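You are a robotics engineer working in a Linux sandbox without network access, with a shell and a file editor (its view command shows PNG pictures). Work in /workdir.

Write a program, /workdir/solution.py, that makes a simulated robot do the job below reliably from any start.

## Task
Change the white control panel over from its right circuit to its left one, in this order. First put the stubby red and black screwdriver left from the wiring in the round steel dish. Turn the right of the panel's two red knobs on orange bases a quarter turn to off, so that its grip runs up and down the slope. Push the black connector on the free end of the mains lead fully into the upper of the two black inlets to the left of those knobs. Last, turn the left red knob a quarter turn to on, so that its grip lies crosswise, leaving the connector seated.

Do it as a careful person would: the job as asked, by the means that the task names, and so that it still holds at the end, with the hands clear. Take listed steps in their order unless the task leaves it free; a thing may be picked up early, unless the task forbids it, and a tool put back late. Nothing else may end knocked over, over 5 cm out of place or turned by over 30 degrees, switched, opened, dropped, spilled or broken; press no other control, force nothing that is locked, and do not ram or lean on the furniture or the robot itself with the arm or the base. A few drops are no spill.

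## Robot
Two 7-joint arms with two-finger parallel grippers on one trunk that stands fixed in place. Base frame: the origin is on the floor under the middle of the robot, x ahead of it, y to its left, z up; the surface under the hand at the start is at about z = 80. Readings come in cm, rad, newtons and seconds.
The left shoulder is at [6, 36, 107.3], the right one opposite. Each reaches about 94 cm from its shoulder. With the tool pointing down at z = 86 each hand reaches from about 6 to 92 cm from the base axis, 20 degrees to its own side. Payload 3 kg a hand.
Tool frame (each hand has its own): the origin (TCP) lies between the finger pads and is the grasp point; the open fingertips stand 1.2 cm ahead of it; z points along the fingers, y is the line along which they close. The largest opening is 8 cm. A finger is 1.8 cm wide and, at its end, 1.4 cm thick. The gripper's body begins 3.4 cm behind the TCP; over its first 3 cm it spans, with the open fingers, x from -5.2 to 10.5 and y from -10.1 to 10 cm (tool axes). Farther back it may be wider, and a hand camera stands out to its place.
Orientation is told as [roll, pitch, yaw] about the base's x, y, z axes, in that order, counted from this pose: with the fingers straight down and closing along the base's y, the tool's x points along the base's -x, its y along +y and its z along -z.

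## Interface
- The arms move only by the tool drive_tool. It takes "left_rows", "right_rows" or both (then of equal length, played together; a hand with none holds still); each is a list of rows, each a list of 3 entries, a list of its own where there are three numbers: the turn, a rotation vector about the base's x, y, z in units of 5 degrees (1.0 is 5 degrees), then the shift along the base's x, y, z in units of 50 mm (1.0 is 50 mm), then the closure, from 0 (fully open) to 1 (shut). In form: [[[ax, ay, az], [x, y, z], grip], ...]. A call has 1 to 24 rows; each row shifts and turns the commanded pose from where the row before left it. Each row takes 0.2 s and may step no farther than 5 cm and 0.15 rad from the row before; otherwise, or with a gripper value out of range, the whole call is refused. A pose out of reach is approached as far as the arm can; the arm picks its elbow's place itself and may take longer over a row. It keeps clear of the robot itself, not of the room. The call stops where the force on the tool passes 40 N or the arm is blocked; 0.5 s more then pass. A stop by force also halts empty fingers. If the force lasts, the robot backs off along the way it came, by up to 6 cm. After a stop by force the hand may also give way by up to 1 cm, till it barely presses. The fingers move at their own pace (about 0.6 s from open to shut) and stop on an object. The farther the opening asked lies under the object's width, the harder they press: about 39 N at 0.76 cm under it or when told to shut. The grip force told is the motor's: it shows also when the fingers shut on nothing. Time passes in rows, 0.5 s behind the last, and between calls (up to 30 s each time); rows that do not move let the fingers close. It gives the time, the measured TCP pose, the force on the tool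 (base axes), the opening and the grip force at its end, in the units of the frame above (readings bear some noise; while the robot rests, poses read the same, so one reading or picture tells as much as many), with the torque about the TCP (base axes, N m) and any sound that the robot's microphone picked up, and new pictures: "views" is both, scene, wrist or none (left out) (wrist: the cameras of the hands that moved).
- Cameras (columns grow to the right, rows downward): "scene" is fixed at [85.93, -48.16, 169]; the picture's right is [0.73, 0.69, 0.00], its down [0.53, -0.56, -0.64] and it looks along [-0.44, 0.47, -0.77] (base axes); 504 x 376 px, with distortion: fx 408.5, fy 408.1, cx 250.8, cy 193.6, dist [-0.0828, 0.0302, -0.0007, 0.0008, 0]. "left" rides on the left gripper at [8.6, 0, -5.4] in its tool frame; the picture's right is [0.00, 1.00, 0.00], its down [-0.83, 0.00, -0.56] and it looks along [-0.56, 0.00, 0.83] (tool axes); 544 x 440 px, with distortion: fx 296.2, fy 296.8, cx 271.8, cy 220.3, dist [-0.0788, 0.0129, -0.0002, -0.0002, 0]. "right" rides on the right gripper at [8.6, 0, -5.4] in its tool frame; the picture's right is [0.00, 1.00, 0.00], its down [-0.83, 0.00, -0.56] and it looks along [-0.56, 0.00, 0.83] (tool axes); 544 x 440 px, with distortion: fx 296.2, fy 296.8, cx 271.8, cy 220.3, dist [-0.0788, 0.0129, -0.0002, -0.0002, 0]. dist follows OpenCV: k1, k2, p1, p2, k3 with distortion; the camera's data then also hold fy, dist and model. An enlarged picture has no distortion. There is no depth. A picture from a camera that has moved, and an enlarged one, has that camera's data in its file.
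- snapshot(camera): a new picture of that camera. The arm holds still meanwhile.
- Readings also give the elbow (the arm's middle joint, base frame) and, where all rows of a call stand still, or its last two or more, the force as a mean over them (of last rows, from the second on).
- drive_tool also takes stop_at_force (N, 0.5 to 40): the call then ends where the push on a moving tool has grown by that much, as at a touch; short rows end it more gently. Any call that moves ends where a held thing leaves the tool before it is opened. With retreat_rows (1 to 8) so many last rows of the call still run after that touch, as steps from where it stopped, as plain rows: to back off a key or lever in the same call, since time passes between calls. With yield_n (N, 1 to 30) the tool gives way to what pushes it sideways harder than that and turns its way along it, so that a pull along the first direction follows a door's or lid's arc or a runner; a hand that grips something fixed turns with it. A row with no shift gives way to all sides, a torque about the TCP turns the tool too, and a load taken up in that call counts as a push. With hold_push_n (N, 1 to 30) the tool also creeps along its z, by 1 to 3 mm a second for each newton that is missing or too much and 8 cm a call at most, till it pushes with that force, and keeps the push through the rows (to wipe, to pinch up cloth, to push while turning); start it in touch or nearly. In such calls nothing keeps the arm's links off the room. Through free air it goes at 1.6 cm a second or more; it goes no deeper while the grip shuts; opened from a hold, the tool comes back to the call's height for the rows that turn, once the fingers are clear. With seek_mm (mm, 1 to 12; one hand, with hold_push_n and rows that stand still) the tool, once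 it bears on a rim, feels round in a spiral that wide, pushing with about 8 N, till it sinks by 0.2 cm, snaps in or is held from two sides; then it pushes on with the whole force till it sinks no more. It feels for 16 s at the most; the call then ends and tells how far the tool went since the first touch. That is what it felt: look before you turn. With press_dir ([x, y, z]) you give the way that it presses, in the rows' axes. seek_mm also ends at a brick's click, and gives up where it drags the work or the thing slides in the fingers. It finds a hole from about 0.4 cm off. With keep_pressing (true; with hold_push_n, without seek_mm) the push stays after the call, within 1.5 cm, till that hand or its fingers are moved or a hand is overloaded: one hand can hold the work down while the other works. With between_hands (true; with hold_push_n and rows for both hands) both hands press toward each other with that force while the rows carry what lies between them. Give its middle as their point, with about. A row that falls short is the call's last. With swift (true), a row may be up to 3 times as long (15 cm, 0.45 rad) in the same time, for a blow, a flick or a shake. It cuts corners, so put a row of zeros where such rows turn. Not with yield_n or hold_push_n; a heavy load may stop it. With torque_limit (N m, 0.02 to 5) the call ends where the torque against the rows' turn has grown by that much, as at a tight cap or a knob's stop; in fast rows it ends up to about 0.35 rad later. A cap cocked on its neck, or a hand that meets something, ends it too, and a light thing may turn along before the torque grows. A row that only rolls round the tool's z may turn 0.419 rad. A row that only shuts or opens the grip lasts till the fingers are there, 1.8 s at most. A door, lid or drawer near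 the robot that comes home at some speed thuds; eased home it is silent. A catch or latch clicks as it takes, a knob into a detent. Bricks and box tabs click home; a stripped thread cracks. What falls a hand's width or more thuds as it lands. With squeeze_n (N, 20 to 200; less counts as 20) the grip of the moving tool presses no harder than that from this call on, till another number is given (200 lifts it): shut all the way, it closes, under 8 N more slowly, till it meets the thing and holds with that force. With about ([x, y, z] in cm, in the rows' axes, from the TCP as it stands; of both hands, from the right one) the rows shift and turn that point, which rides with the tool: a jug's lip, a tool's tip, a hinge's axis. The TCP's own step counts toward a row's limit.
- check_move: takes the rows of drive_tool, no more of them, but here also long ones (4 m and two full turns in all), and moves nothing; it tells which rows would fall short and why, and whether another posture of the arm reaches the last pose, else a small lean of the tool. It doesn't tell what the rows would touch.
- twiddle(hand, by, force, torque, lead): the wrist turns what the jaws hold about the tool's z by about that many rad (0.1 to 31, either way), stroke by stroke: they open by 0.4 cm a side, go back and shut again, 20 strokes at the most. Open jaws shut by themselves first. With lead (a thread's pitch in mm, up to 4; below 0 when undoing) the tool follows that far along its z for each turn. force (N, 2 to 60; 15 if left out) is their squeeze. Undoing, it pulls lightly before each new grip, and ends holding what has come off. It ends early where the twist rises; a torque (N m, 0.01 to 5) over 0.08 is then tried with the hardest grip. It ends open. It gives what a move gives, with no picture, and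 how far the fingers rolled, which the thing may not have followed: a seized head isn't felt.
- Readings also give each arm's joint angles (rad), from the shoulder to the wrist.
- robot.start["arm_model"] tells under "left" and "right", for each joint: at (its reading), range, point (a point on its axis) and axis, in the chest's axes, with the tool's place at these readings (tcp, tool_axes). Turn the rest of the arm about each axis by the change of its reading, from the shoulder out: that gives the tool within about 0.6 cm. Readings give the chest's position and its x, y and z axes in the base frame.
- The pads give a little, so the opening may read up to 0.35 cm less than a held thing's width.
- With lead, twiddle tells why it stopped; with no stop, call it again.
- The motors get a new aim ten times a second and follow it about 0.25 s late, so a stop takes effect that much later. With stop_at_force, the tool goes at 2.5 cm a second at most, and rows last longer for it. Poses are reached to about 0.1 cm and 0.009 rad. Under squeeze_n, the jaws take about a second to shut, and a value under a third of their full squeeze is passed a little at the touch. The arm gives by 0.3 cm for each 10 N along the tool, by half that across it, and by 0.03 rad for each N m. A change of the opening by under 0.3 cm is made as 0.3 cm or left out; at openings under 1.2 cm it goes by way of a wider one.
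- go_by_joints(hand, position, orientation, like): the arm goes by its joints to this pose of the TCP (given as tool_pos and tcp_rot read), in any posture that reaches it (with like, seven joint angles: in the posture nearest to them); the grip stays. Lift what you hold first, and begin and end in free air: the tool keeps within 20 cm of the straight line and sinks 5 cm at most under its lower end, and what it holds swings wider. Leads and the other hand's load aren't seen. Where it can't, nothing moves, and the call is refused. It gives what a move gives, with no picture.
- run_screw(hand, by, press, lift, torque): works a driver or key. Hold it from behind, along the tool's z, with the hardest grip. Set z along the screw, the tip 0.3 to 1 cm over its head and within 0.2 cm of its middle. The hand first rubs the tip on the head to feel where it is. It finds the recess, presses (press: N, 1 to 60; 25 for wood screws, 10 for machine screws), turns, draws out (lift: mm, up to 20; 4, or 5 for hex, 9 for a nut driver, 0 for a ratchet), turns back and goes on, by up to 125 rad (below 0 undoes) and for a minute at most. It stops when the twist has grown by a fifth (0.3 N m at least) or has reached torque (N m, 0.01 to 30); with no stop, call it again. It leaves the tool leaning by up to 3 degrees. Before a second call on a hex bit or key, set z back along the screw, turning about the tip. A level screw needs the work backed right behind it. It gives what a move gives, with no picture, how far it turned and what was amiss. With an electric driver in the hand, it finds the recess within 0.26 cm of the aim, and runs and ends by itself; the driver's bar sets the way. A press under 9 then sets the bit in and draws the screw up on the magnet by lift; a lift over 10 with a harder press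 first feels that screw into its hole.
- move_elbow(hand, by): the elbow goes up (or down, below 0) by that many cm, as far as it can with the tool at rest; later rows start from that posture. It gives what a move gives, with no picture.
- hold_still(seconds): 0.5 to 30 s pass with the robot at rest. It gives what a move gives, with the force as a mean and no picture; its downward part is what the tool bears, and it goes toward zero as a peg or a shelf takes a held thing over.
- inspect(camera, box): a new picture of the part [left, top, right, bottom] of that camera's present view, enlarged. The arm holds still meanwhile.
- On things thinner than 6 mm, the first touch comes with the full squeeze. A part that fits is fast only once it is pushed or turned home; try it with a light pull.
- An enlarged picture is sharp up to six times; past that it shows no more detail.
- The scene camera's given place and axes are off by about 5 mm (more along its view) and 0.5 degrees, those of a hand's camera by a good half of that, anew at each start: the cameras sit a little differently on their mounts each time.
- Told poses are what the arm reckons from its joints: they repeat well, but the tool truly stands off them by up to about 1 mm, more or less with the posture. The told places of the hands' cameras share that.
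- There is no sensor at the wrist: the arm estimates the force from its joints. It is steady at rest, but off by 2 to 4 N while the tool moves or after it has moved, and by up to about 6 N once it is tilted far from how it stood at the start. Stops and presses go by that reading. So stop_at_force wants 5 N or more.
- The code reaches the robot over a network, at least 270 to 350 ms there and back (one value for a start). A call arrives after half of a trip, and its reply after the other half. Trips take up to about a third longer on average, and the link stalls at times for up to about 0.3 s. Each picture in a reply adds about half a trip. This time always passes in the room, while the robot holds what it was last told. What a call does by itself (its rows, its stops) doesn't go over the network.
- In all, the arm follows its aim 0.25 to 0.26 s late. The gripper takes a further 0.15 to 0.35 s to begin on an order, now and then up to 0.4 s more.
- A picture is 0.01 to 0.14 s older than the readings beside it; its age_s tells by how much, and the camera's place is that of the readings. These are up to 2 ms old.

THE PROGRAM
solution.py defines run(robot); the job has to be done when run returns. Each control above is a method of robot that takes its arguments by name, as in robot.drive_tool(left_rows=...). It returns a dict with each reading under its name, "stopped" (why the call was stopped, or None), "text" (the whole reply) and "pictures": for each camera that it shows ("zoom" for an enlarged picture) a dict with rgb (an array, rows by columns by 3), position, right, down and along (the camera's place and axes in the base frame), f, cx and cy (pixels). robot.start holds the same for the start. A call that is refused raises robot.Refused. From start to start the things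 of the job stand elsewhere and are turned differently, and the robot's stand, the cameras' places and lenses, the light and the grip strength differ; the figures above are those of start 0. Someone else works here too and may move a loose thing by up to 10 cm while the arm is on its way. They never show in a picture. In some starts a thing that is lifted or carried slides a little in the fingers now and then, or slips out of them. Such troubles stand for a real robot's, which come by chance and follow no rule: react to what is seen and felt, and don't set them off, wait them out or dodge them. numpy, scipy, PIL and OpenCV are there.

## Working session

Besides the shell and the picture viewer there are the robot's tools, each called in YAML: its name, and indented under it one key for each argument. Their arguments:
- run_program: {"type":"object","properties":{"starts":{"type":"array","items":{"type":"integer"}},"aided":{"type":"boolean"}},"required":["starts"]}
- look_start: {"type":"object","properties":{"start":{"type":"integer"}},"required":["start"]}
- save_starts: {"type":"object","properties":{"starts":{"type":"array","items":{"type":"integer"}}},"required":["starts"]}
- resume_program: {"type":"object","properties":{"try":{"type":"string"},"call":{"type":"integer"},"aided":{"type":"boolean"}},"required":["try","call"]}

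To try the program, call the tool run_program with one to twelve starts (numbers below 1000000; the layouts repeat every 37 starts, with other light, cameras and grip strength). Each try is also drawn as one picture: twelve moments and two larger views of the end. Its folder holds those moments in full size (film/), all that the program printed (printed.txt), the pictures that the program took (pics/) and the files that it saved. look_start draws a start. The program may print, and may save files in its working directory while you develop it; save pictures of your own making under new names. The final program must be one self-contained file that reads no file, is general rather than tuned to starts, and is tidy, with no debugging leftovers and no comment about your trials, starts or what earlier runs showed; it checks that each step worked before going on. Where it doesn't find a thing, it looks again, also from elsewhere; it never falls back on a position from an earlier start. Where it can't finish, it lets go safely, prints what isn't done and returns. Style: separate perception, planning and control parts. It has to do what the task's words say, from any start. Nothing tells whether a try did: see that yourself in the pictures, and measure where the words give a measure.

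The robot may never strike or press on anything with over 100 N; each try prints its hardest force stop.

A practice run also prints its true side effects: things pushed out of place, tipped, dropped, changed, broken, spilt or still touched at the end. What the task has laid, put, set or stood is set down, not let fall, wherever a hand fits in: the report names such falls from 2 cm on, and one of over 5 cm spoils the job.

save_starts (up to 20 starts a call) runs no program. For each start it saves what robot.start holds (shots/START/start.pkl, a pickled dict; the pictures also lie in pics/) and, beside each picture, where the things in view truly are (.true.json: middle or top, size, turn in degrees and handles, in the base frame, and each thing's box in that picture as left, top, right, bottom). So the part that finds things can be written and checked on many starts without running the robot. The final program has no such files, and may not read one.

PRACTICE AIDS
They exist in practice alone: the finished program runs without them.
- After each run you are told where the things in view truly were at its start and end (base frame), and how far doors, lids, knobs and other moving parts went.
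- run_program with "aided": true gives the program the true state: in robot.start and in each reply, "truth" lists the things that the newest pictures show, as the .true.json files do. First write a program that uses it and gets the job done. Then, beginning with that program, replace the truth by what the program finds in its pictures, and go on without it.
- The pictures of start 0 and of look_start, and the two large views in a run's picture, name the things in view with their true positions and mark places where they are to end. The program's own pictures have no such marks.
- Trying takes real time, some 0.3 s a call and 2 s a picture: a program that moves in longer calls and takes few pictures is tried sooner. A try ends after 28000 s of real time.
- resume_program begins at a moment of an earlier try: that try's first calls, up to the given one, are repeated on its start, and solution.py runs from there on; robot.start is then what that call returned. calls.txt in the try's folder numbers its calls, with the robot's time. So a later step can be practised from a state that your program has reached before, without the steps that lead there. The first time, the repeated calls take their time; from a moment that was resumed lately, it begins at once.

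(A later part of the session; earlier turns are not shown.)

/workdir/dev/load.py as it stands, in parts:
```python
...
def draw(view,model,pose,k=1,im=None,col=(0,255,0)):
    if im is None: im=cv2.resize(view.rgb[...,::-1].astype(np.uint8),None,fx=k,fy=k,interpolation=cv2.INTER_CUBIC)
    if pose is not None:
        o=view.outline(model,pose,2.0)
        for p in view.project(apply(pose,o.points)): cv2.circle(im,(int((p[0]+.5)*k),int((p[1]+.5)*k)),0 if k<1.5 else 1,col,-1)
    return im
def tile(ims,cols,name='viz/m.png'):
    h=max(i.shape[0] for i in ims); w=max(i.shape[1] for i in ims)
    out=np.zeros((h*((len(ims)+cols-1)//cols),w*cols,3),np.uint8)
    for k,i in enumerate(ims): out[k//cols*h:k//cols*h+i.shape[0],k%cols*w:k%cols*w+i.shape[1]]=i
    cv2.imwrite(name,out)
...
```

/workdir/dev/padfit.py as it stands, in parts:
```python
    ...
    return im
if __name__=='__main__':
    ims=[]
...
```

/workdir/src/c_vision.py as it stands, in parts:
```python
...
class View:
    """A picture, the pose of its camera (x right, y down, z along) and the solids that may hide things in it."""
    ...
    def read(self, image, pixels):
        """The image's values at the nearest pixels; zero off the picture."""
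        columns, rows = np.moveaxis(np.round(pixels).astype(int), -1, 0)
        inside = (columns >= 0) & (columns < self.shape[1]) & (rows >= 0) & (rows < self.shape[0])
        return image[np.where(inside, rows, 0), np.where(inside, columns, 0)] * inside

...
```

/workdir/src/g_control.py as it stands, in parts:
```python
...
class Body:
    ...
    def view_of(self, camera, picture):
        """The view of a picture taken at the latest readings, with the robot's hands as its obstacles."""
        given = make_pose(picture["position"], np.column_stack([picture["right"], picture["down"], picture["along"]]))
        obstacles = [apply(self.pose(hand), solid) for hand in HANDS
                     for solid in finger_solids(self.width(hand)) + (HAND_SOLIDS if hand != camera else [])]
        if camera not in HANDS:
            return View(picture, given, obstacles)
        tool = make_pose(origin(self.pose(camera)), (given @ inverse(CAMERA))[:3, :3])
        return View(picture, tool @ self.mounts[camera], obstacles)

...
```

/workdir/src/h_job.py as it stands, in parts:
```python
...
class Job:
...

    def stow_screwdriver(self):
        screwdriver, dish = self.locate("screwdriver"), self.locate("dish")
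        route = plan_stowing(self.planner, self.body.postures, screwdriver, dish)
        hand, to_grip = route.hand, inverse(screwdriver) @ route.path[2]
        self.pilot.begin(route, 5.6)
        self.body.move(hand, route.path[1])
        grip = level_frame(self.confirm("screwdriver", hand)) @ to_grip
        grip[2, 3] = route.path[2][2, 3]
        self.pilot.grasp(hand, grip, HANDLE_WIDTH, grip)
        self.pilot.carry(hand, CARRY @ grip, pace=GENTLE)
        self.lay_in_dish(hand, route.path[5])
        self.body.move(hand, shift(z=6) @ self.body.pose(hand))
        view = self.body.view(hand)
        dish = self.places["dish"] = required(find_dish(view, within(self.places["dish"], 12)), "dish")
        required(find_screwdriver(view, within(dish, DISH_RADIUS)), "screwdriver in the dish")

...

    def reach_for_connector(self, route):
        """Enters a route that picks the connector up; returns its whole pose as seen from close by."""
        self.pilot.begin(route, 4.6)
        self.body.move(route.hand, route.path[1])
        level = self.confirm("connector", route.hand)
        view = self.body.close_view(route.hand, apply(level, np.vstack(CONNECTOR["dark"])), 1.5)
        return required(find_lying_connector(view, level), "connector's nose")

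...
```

View /workdir/runs/013_start0/film.png

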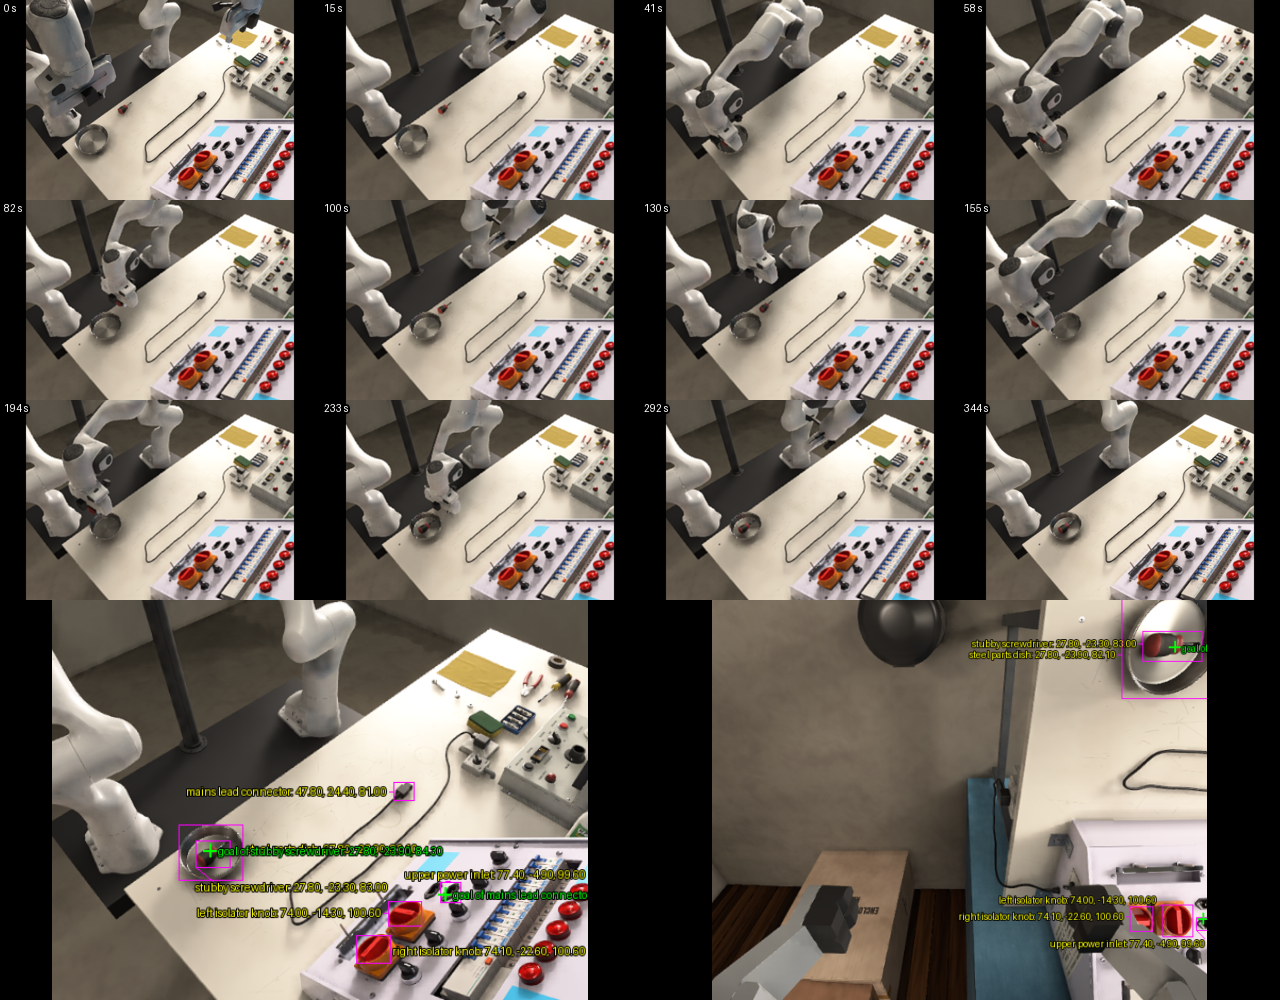

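```bash
cd /workdir && sed -n '76,135p' runs/013_start0/log.txt | cut -c1-200; cat > dev/show.py <<'E'
# show.py out cols files... : recorded views with the fitted outline
exec(open('/workdir/dev/load.py').read())
def load(f):
    d=pickle.load(open(f,'rb')); d['view']=View(d['picture'],d['camera'],d['obstacles']); return d
def picture(f):
    d=load(f); name=f.split('/')[-1]
    model=next((m for k,m in (('screwdriver',SCREWDRIVER),('dish',DISH),('lying',SLOTTED_CONNECTOR),('connector',CONNECTOR),('panel',PANEL)) if k in name),None)
    im=draw(d['view'],model,d['out'] if isinstance(d['out'],np.ndarray) else None)
    im[d['view'].clear==0]=im[d['view'].clear==0]*np.array([1,.8,.8])
    cv2.putText(im,f.split('/')[-2][4:]+' '+name[:-4],(4,14),0,.5,(0,255,255),1); return im
if __name__=='__main__' and len(sys.argv)>2: tile([picture(f) for f in sys.argv[2:]],int(sys.argv[1]))
E
python dev/show.py 3 runs/013_start0/v{012,019,049,056,061,068}*
```

```text
[ 69 155.0] lay_in_dish drive l  [ 29.3  -35.39  99.92] F [ 0.6 -0.5  0.3] T0.22 w 3.51  
[ 70 155.0]     find_dish None [[(0.5, 82), (0.12, 137)]] {'centre': [27.8, -23.9, 82.1], 'yaw': 102.0, 'tilt': 0}
[ 71 158.8] lay_in_dish drive l  [ 29.3  -35.41 111.95] F [ 0.2 -0.6  0. ] T0.34 w 3.51  
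[ 72 158.8]     find_dish [ 27.85 -23.43  79.99] h0.0 p0.0 top[ 0. -0.  1.] [[(0.89, 57), (0.23, 102)]] {'centre': [27.8, -23.9, 82.1], 'yaw': 102.0, 'tilt': 0} err [ 0.05  0.47 -2.11]
[ 73 162.7] lay_in_dish drive l  [ 28.37 -26.11  87.8 ] F [ 0.1 -0.3  0.7] T0.21 w 3.41  
[ 74 163.8] lay_in_dish drive l  [ 28.33 -26.12  87.8 ] F [ 0.1 -0.3  0.7] T0.21 w 3.41  
[ 75 163.8]     find_dish None [[(0.39, 231), (0.08, 164)]] {'centre': [27.8, -23.9, 82.1], 'yaw': 102.0, 'tilt': 0}
[ 76 173.2] lay_in_dish drive l  [ 28.32 -26.06  99.8 ] F [ 0.5  0.4 -1.3] T0.21 w 3.41  
[ 77 173.2]     find_dish [ 27.97 -24.18  79.8 ] h0.0 p0.0 top[ 0. -0.  1.] [[(0.57, 162), (0.16, 142)]] {'centre': [27.8, -23.9, 82.1], 'yaw': 102.0, 'tilt': 0} err [ 0.17 -0.28 -2.3 ]
[ 78 179.0] lay_in_dish drive l  [ 28.28 -26.84  85.48] F [ 0.   0.7 -0.1] T0.10 w 3.41  
[ 79 181.8] lay_in_dish drive l stop_at_force=8 [ 28.38 -26.91  83.39] F [-0.3 -0.3  1.2] T0.22 w 3.41 STOP stopped in row 10 (left hand): the force on the tool changed by as muc 
[ 80 183.1] lay_in_dish drive l  [ 28.37 -26.77  87.94] F [-0.4  0.7 -0.7] T0.08 w 3.41  
[ 81 184.2] lay_in_dish drive l  [ 28.36 -26.77  87.92] F [-0.5  0.6 -0.8] T0.05 w 3.41  
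[ 82 184.2]     find_dish None [[(0.49, 206), (0.07, 246)]] {'centre': [27.8, -23.9, 82.1], 'yaw': 102.0, 'tilt': 0}
[ 83 194.0] lay_in_dish drive l  [ 28.43 -26.76  99.92] F [-0.6  0.3 -1.1] T0.23 w 3.41  
[ 84 194.0]     find_dish None [[(0.51, 152), (0.14, 127)]] {'centre': [27.8, -23.9, 82.1], 'yaw': 102.0, 'tilt': 0}
[ 85 203.9] lay_in_dish drive l  [ 28.38 -26.76 107.98] F [-0.1  0.6  1. ] T0.10 w 2.37 STOP stopped in row 4 (left hand): the held thing left the tool; the comman ['heard: thud']
[ 85 203.9] >>> Setback: the left hand did not arrive (stopped in row 4 (left hand): the held thing left the tool; the commanded pose is now the measured one)
[ 86 207.0] persist drive l  [ 24.51 -10.58  87.99] F [-0.7  0.   1.1] T0.20 w 0.0  
[ 86 207.0] >>> While freeing the left hand: the left hand lost what it held
[ 87 209.9] look go_by r  [ 36.86  13.21 114.67] F [ 1.3 -0.9  2.4] T0.11 w 8.01  
[ 88 209.9]     find_screwdriver None [[]] {'centre': [27.8, -23.3, 83.0], 'yaw': 94.0, 'tilt': 0}
[ 89 212.9] look go_by r  [ 37.14 -26.92 114.69] F [ 1.1 -0.3  2. ] T0.18 w 8.01  
[ 90 212.9]     find_screwdriver [ 27.69 -23.33  81.66] h92.5 p-0.0 top[ 0. -0.  1.] [[(1.0, 32), (0.91, 33)]] {'centre': [27.8, -23.3, 83.0], 'yaw': 94.0, 'tilt': 0} err [-0.11 -0.03 -1.34]
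[ 91 218.4] stow_screwdriver go_by r  [ 34.02 -56.98 124.02] F [ 0.3 -1.2  1.4] T0.23 w 8.01  
[ 92 220.6] stow_screwdriver go_by l  [ 27.78 -26.08 101.89] F [0.  1.5 0.3] T0.27 w 0.0  
[ 93 222.5] stow_screwdriver drive l  [ 27.79 -26.03 101.94] F [1.1 1.3 0.6] T0.23 w 5.62  
[ 94 224.3] stow_screwdriver drive l  [ 27.81 -26.04  89.89] F [0.1 0.3 2.2] T0.24 w 5.62  
[ 95 224.3]     find_screwdriver None [[(0.26, 94), (0.23, 93)]] {'centre': [27.8, -23.3, 83.0], 'yaw': 94.0, 'tilt': 0}
[ 95 224.3] >>> Setback: the screwdriver was not seen
[ 96 227.7] persist drive l  [ 24.48 -10.56  87.94] F [-0.2  0.5  0.7] T0.28 w 5.62  
[ 97 229.2] persist drive l  [ 24.53 -10.56  85.35] F [-0.3  1.1  2.1] T0.40 w 5.62  
[ 98 232.9] persist drive l stop_at_force=8 [ 24.56 -10.55  81.48] F [0.2 0.  1.6] T0.39 w 5.62  
[ 99 234.6] persist drive l  [ 24.56 -10.54  81.49] F [0.1 0.1 1.7] T0.38 w 7.1  
[100 236.6] persist drive l  [ 24.6  -10.54  89.47] F [-0.1  0.7  0.7] T0.18 w 7.1  
[101 239.2] persist go_by l  [ 33.96  57.04 124.03] F [-0.3 -0.1  1.6] T0.20 w 7.1  
[102 241.8] look go_by l  [ 36.92  13.07 114.67] F [1.2 1.1 1.5] T0.09 w 7.1  
[103 243.3] look drive l  [ 36.96  13.17 114.66] F [1.9 1.  1. ] T0.19 w 8.01  
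[104 243.3]     find_screwdriver [ 27.46 -23.53  81.65] h91.4 p-0.1 top[-0. -0.  1.] [[(0.66, 29), (0.47, 32)]] {'centre': [27.8, -23.3, 83.0], 'yaw': 94.0, 'tilt': 0} err [-0.34 -0.23 -1.35]
[105 248.8] stow_screwdriver go_by l  [ 27.51 -26.27 101.93] F [0.1 1.3 1.3] T0.19 w 8.01  
[106 250.6] stow_screwdriver drive l  [ 27.5  -26.24 101.91] F [-0.3  1.1  1.2] T0.15 w 5.59  
[107 252.4] stow_screwdriver drive l  [ 27.54 -26.27  89.86] F [1.3 0.  1.1] T0.32 w 5.59  
[108 252.4]     find_screwdriver None [[(0.31, 91), (0.26, 93)]] {'centre': [27.8, -23.3, 83.0], 'yaw': 94.0, 'tilt': 0}
[108 252.4] >>> Setback: the screwdriver was not seen
[109 254.9] persist drive l  [ 27.54 -26.25  89.91] F [1.4 0.2 1. ] T0.32 w 7.1  
[110 256.5] persist drive l  [ 27.48 -26.22  95.87] F [ 0.8  0.2 -0.4] T0.20 w 7.1  
[111 259.7] persist go_by l  [ 33.96  57.03 123.99] F [0.  1.3 0.2] T0.32 w 7.1  
[112 262.5] look go_by l  [ 36.96  13.09 114.69] F [ 0.8 -0.7 -0.2] T0.17 w 7.1  
[113 264.0] look drive l  [ 36.97  13.12 114.69] F [ 0.9 -0.7  0. ] T0.15 w 8.01  
[114 264.0]     find_screwdriver None [[(0.48, 29), (0.39, 36)]] {'centre': [27.8, -23.3, 83.0], 'yaw': 94.0, 'tilt': 0}
[115 268.0] look go_by r  [ 37.04 -26.95 114.7 ] F [ 1.7 -0.8  2. ] T0.32 w 8.01  
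[116 268.0]     find_screwdriver [ 27.64 -23.31  81.66] h92.4 p0.0 top[0. 0. 1.] [[(0.97, 32), (0.94, 33)]] {'centre': [27.8, -23.3, 83.0], 'yaw': 94.0, 'tilt': 0} err [-0.16 -0.01 -1.34]
[117 274.4] stow_screwdriver go_by r  [ 34.03 -56.99 124.03] F [-0.7  0.   1.9] T0.38 w 8.01  
[118 276.9] stow_screwdriver go_by l  [ 27.68 -26.   101.88] F [-0.8  0.9  0.6] T0.23 w 8.01  
[119 278.6] stow_screwdriver drive l  [ 27.71 -26.01 101.93] F [-0.4  0.9  0.3] T0.22 w 5.59  
[120 280.5] stow_screwdriver drive l  [ 27.74 -26.05  89.88] F [-0.3  0.5  0.4] T0.20 w 5.59  
[121 280.5]     find_screwdriver None [[(0.24, 94), (0.18, 101)]] {'centre': [27.8, -23.3, 83.0], 'yaw': 94.0, 'tilt': 0}
[121 280.5] >>> Setback: the screwdriver was not seen
[122 282.9] persist drive l  [ 27.75 -26.05  89.92] F [-0.3  0.6  0.2] T0.17 w 7.1  
[123 284.6] persist drive l  [ 27.75 -25.99  95.97] F [ 0.5 -0.5  1.1] T0.27 w 7.1  
```

View /workdir/viz/m.png

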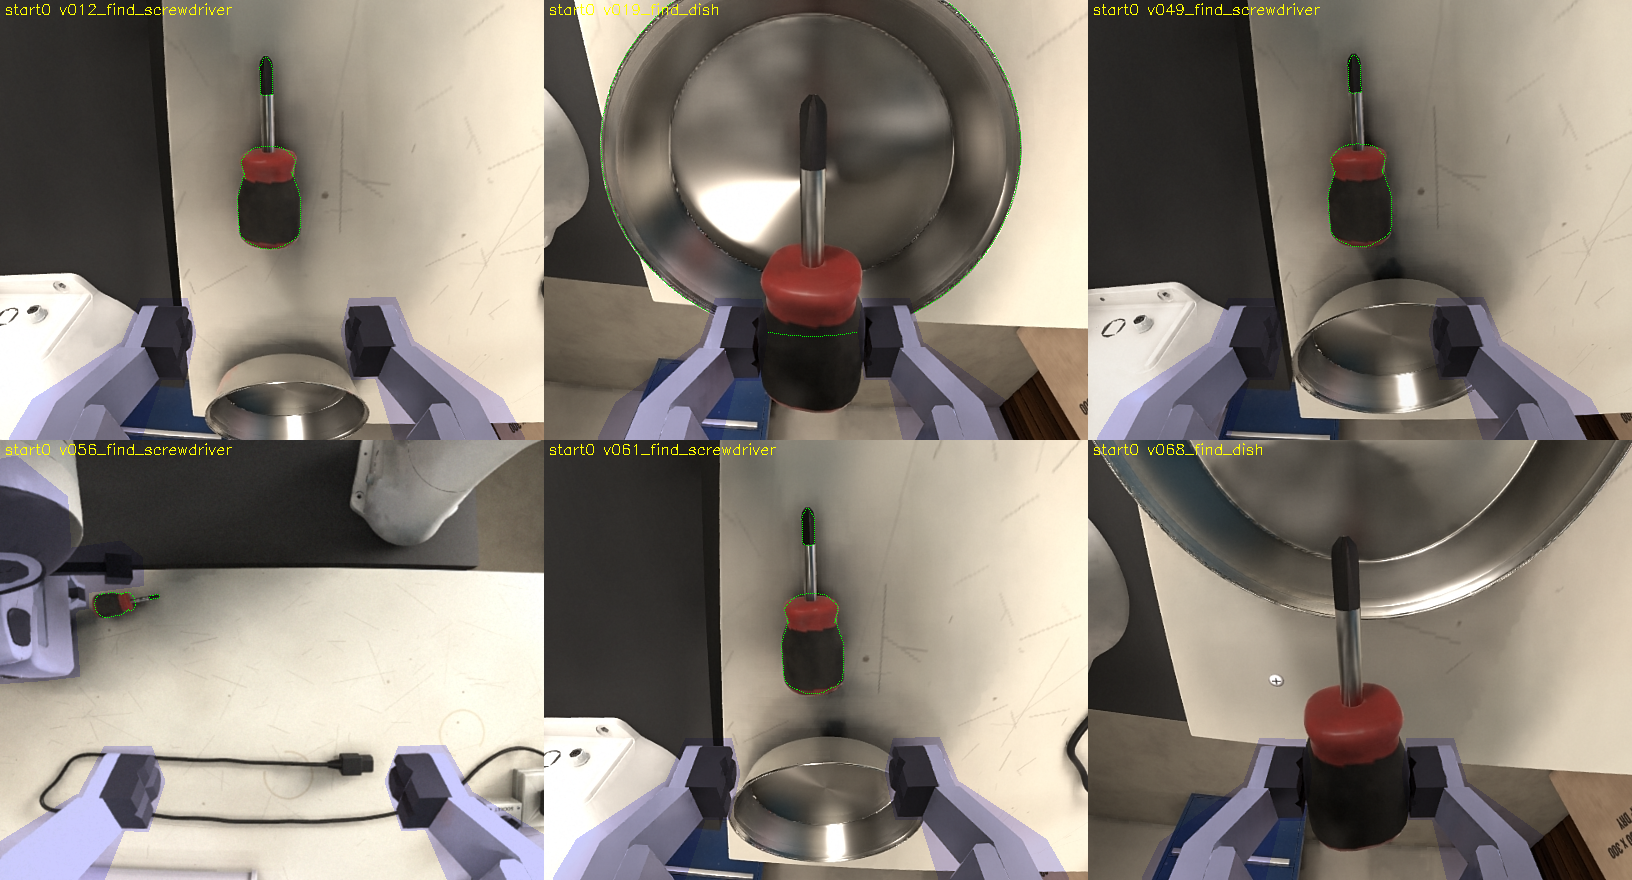

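```bash
cd /workdir && python dev/show.py 3 runs/013_start0/v{070,075,077,082,084,095}*
```

```text
(no output)
```

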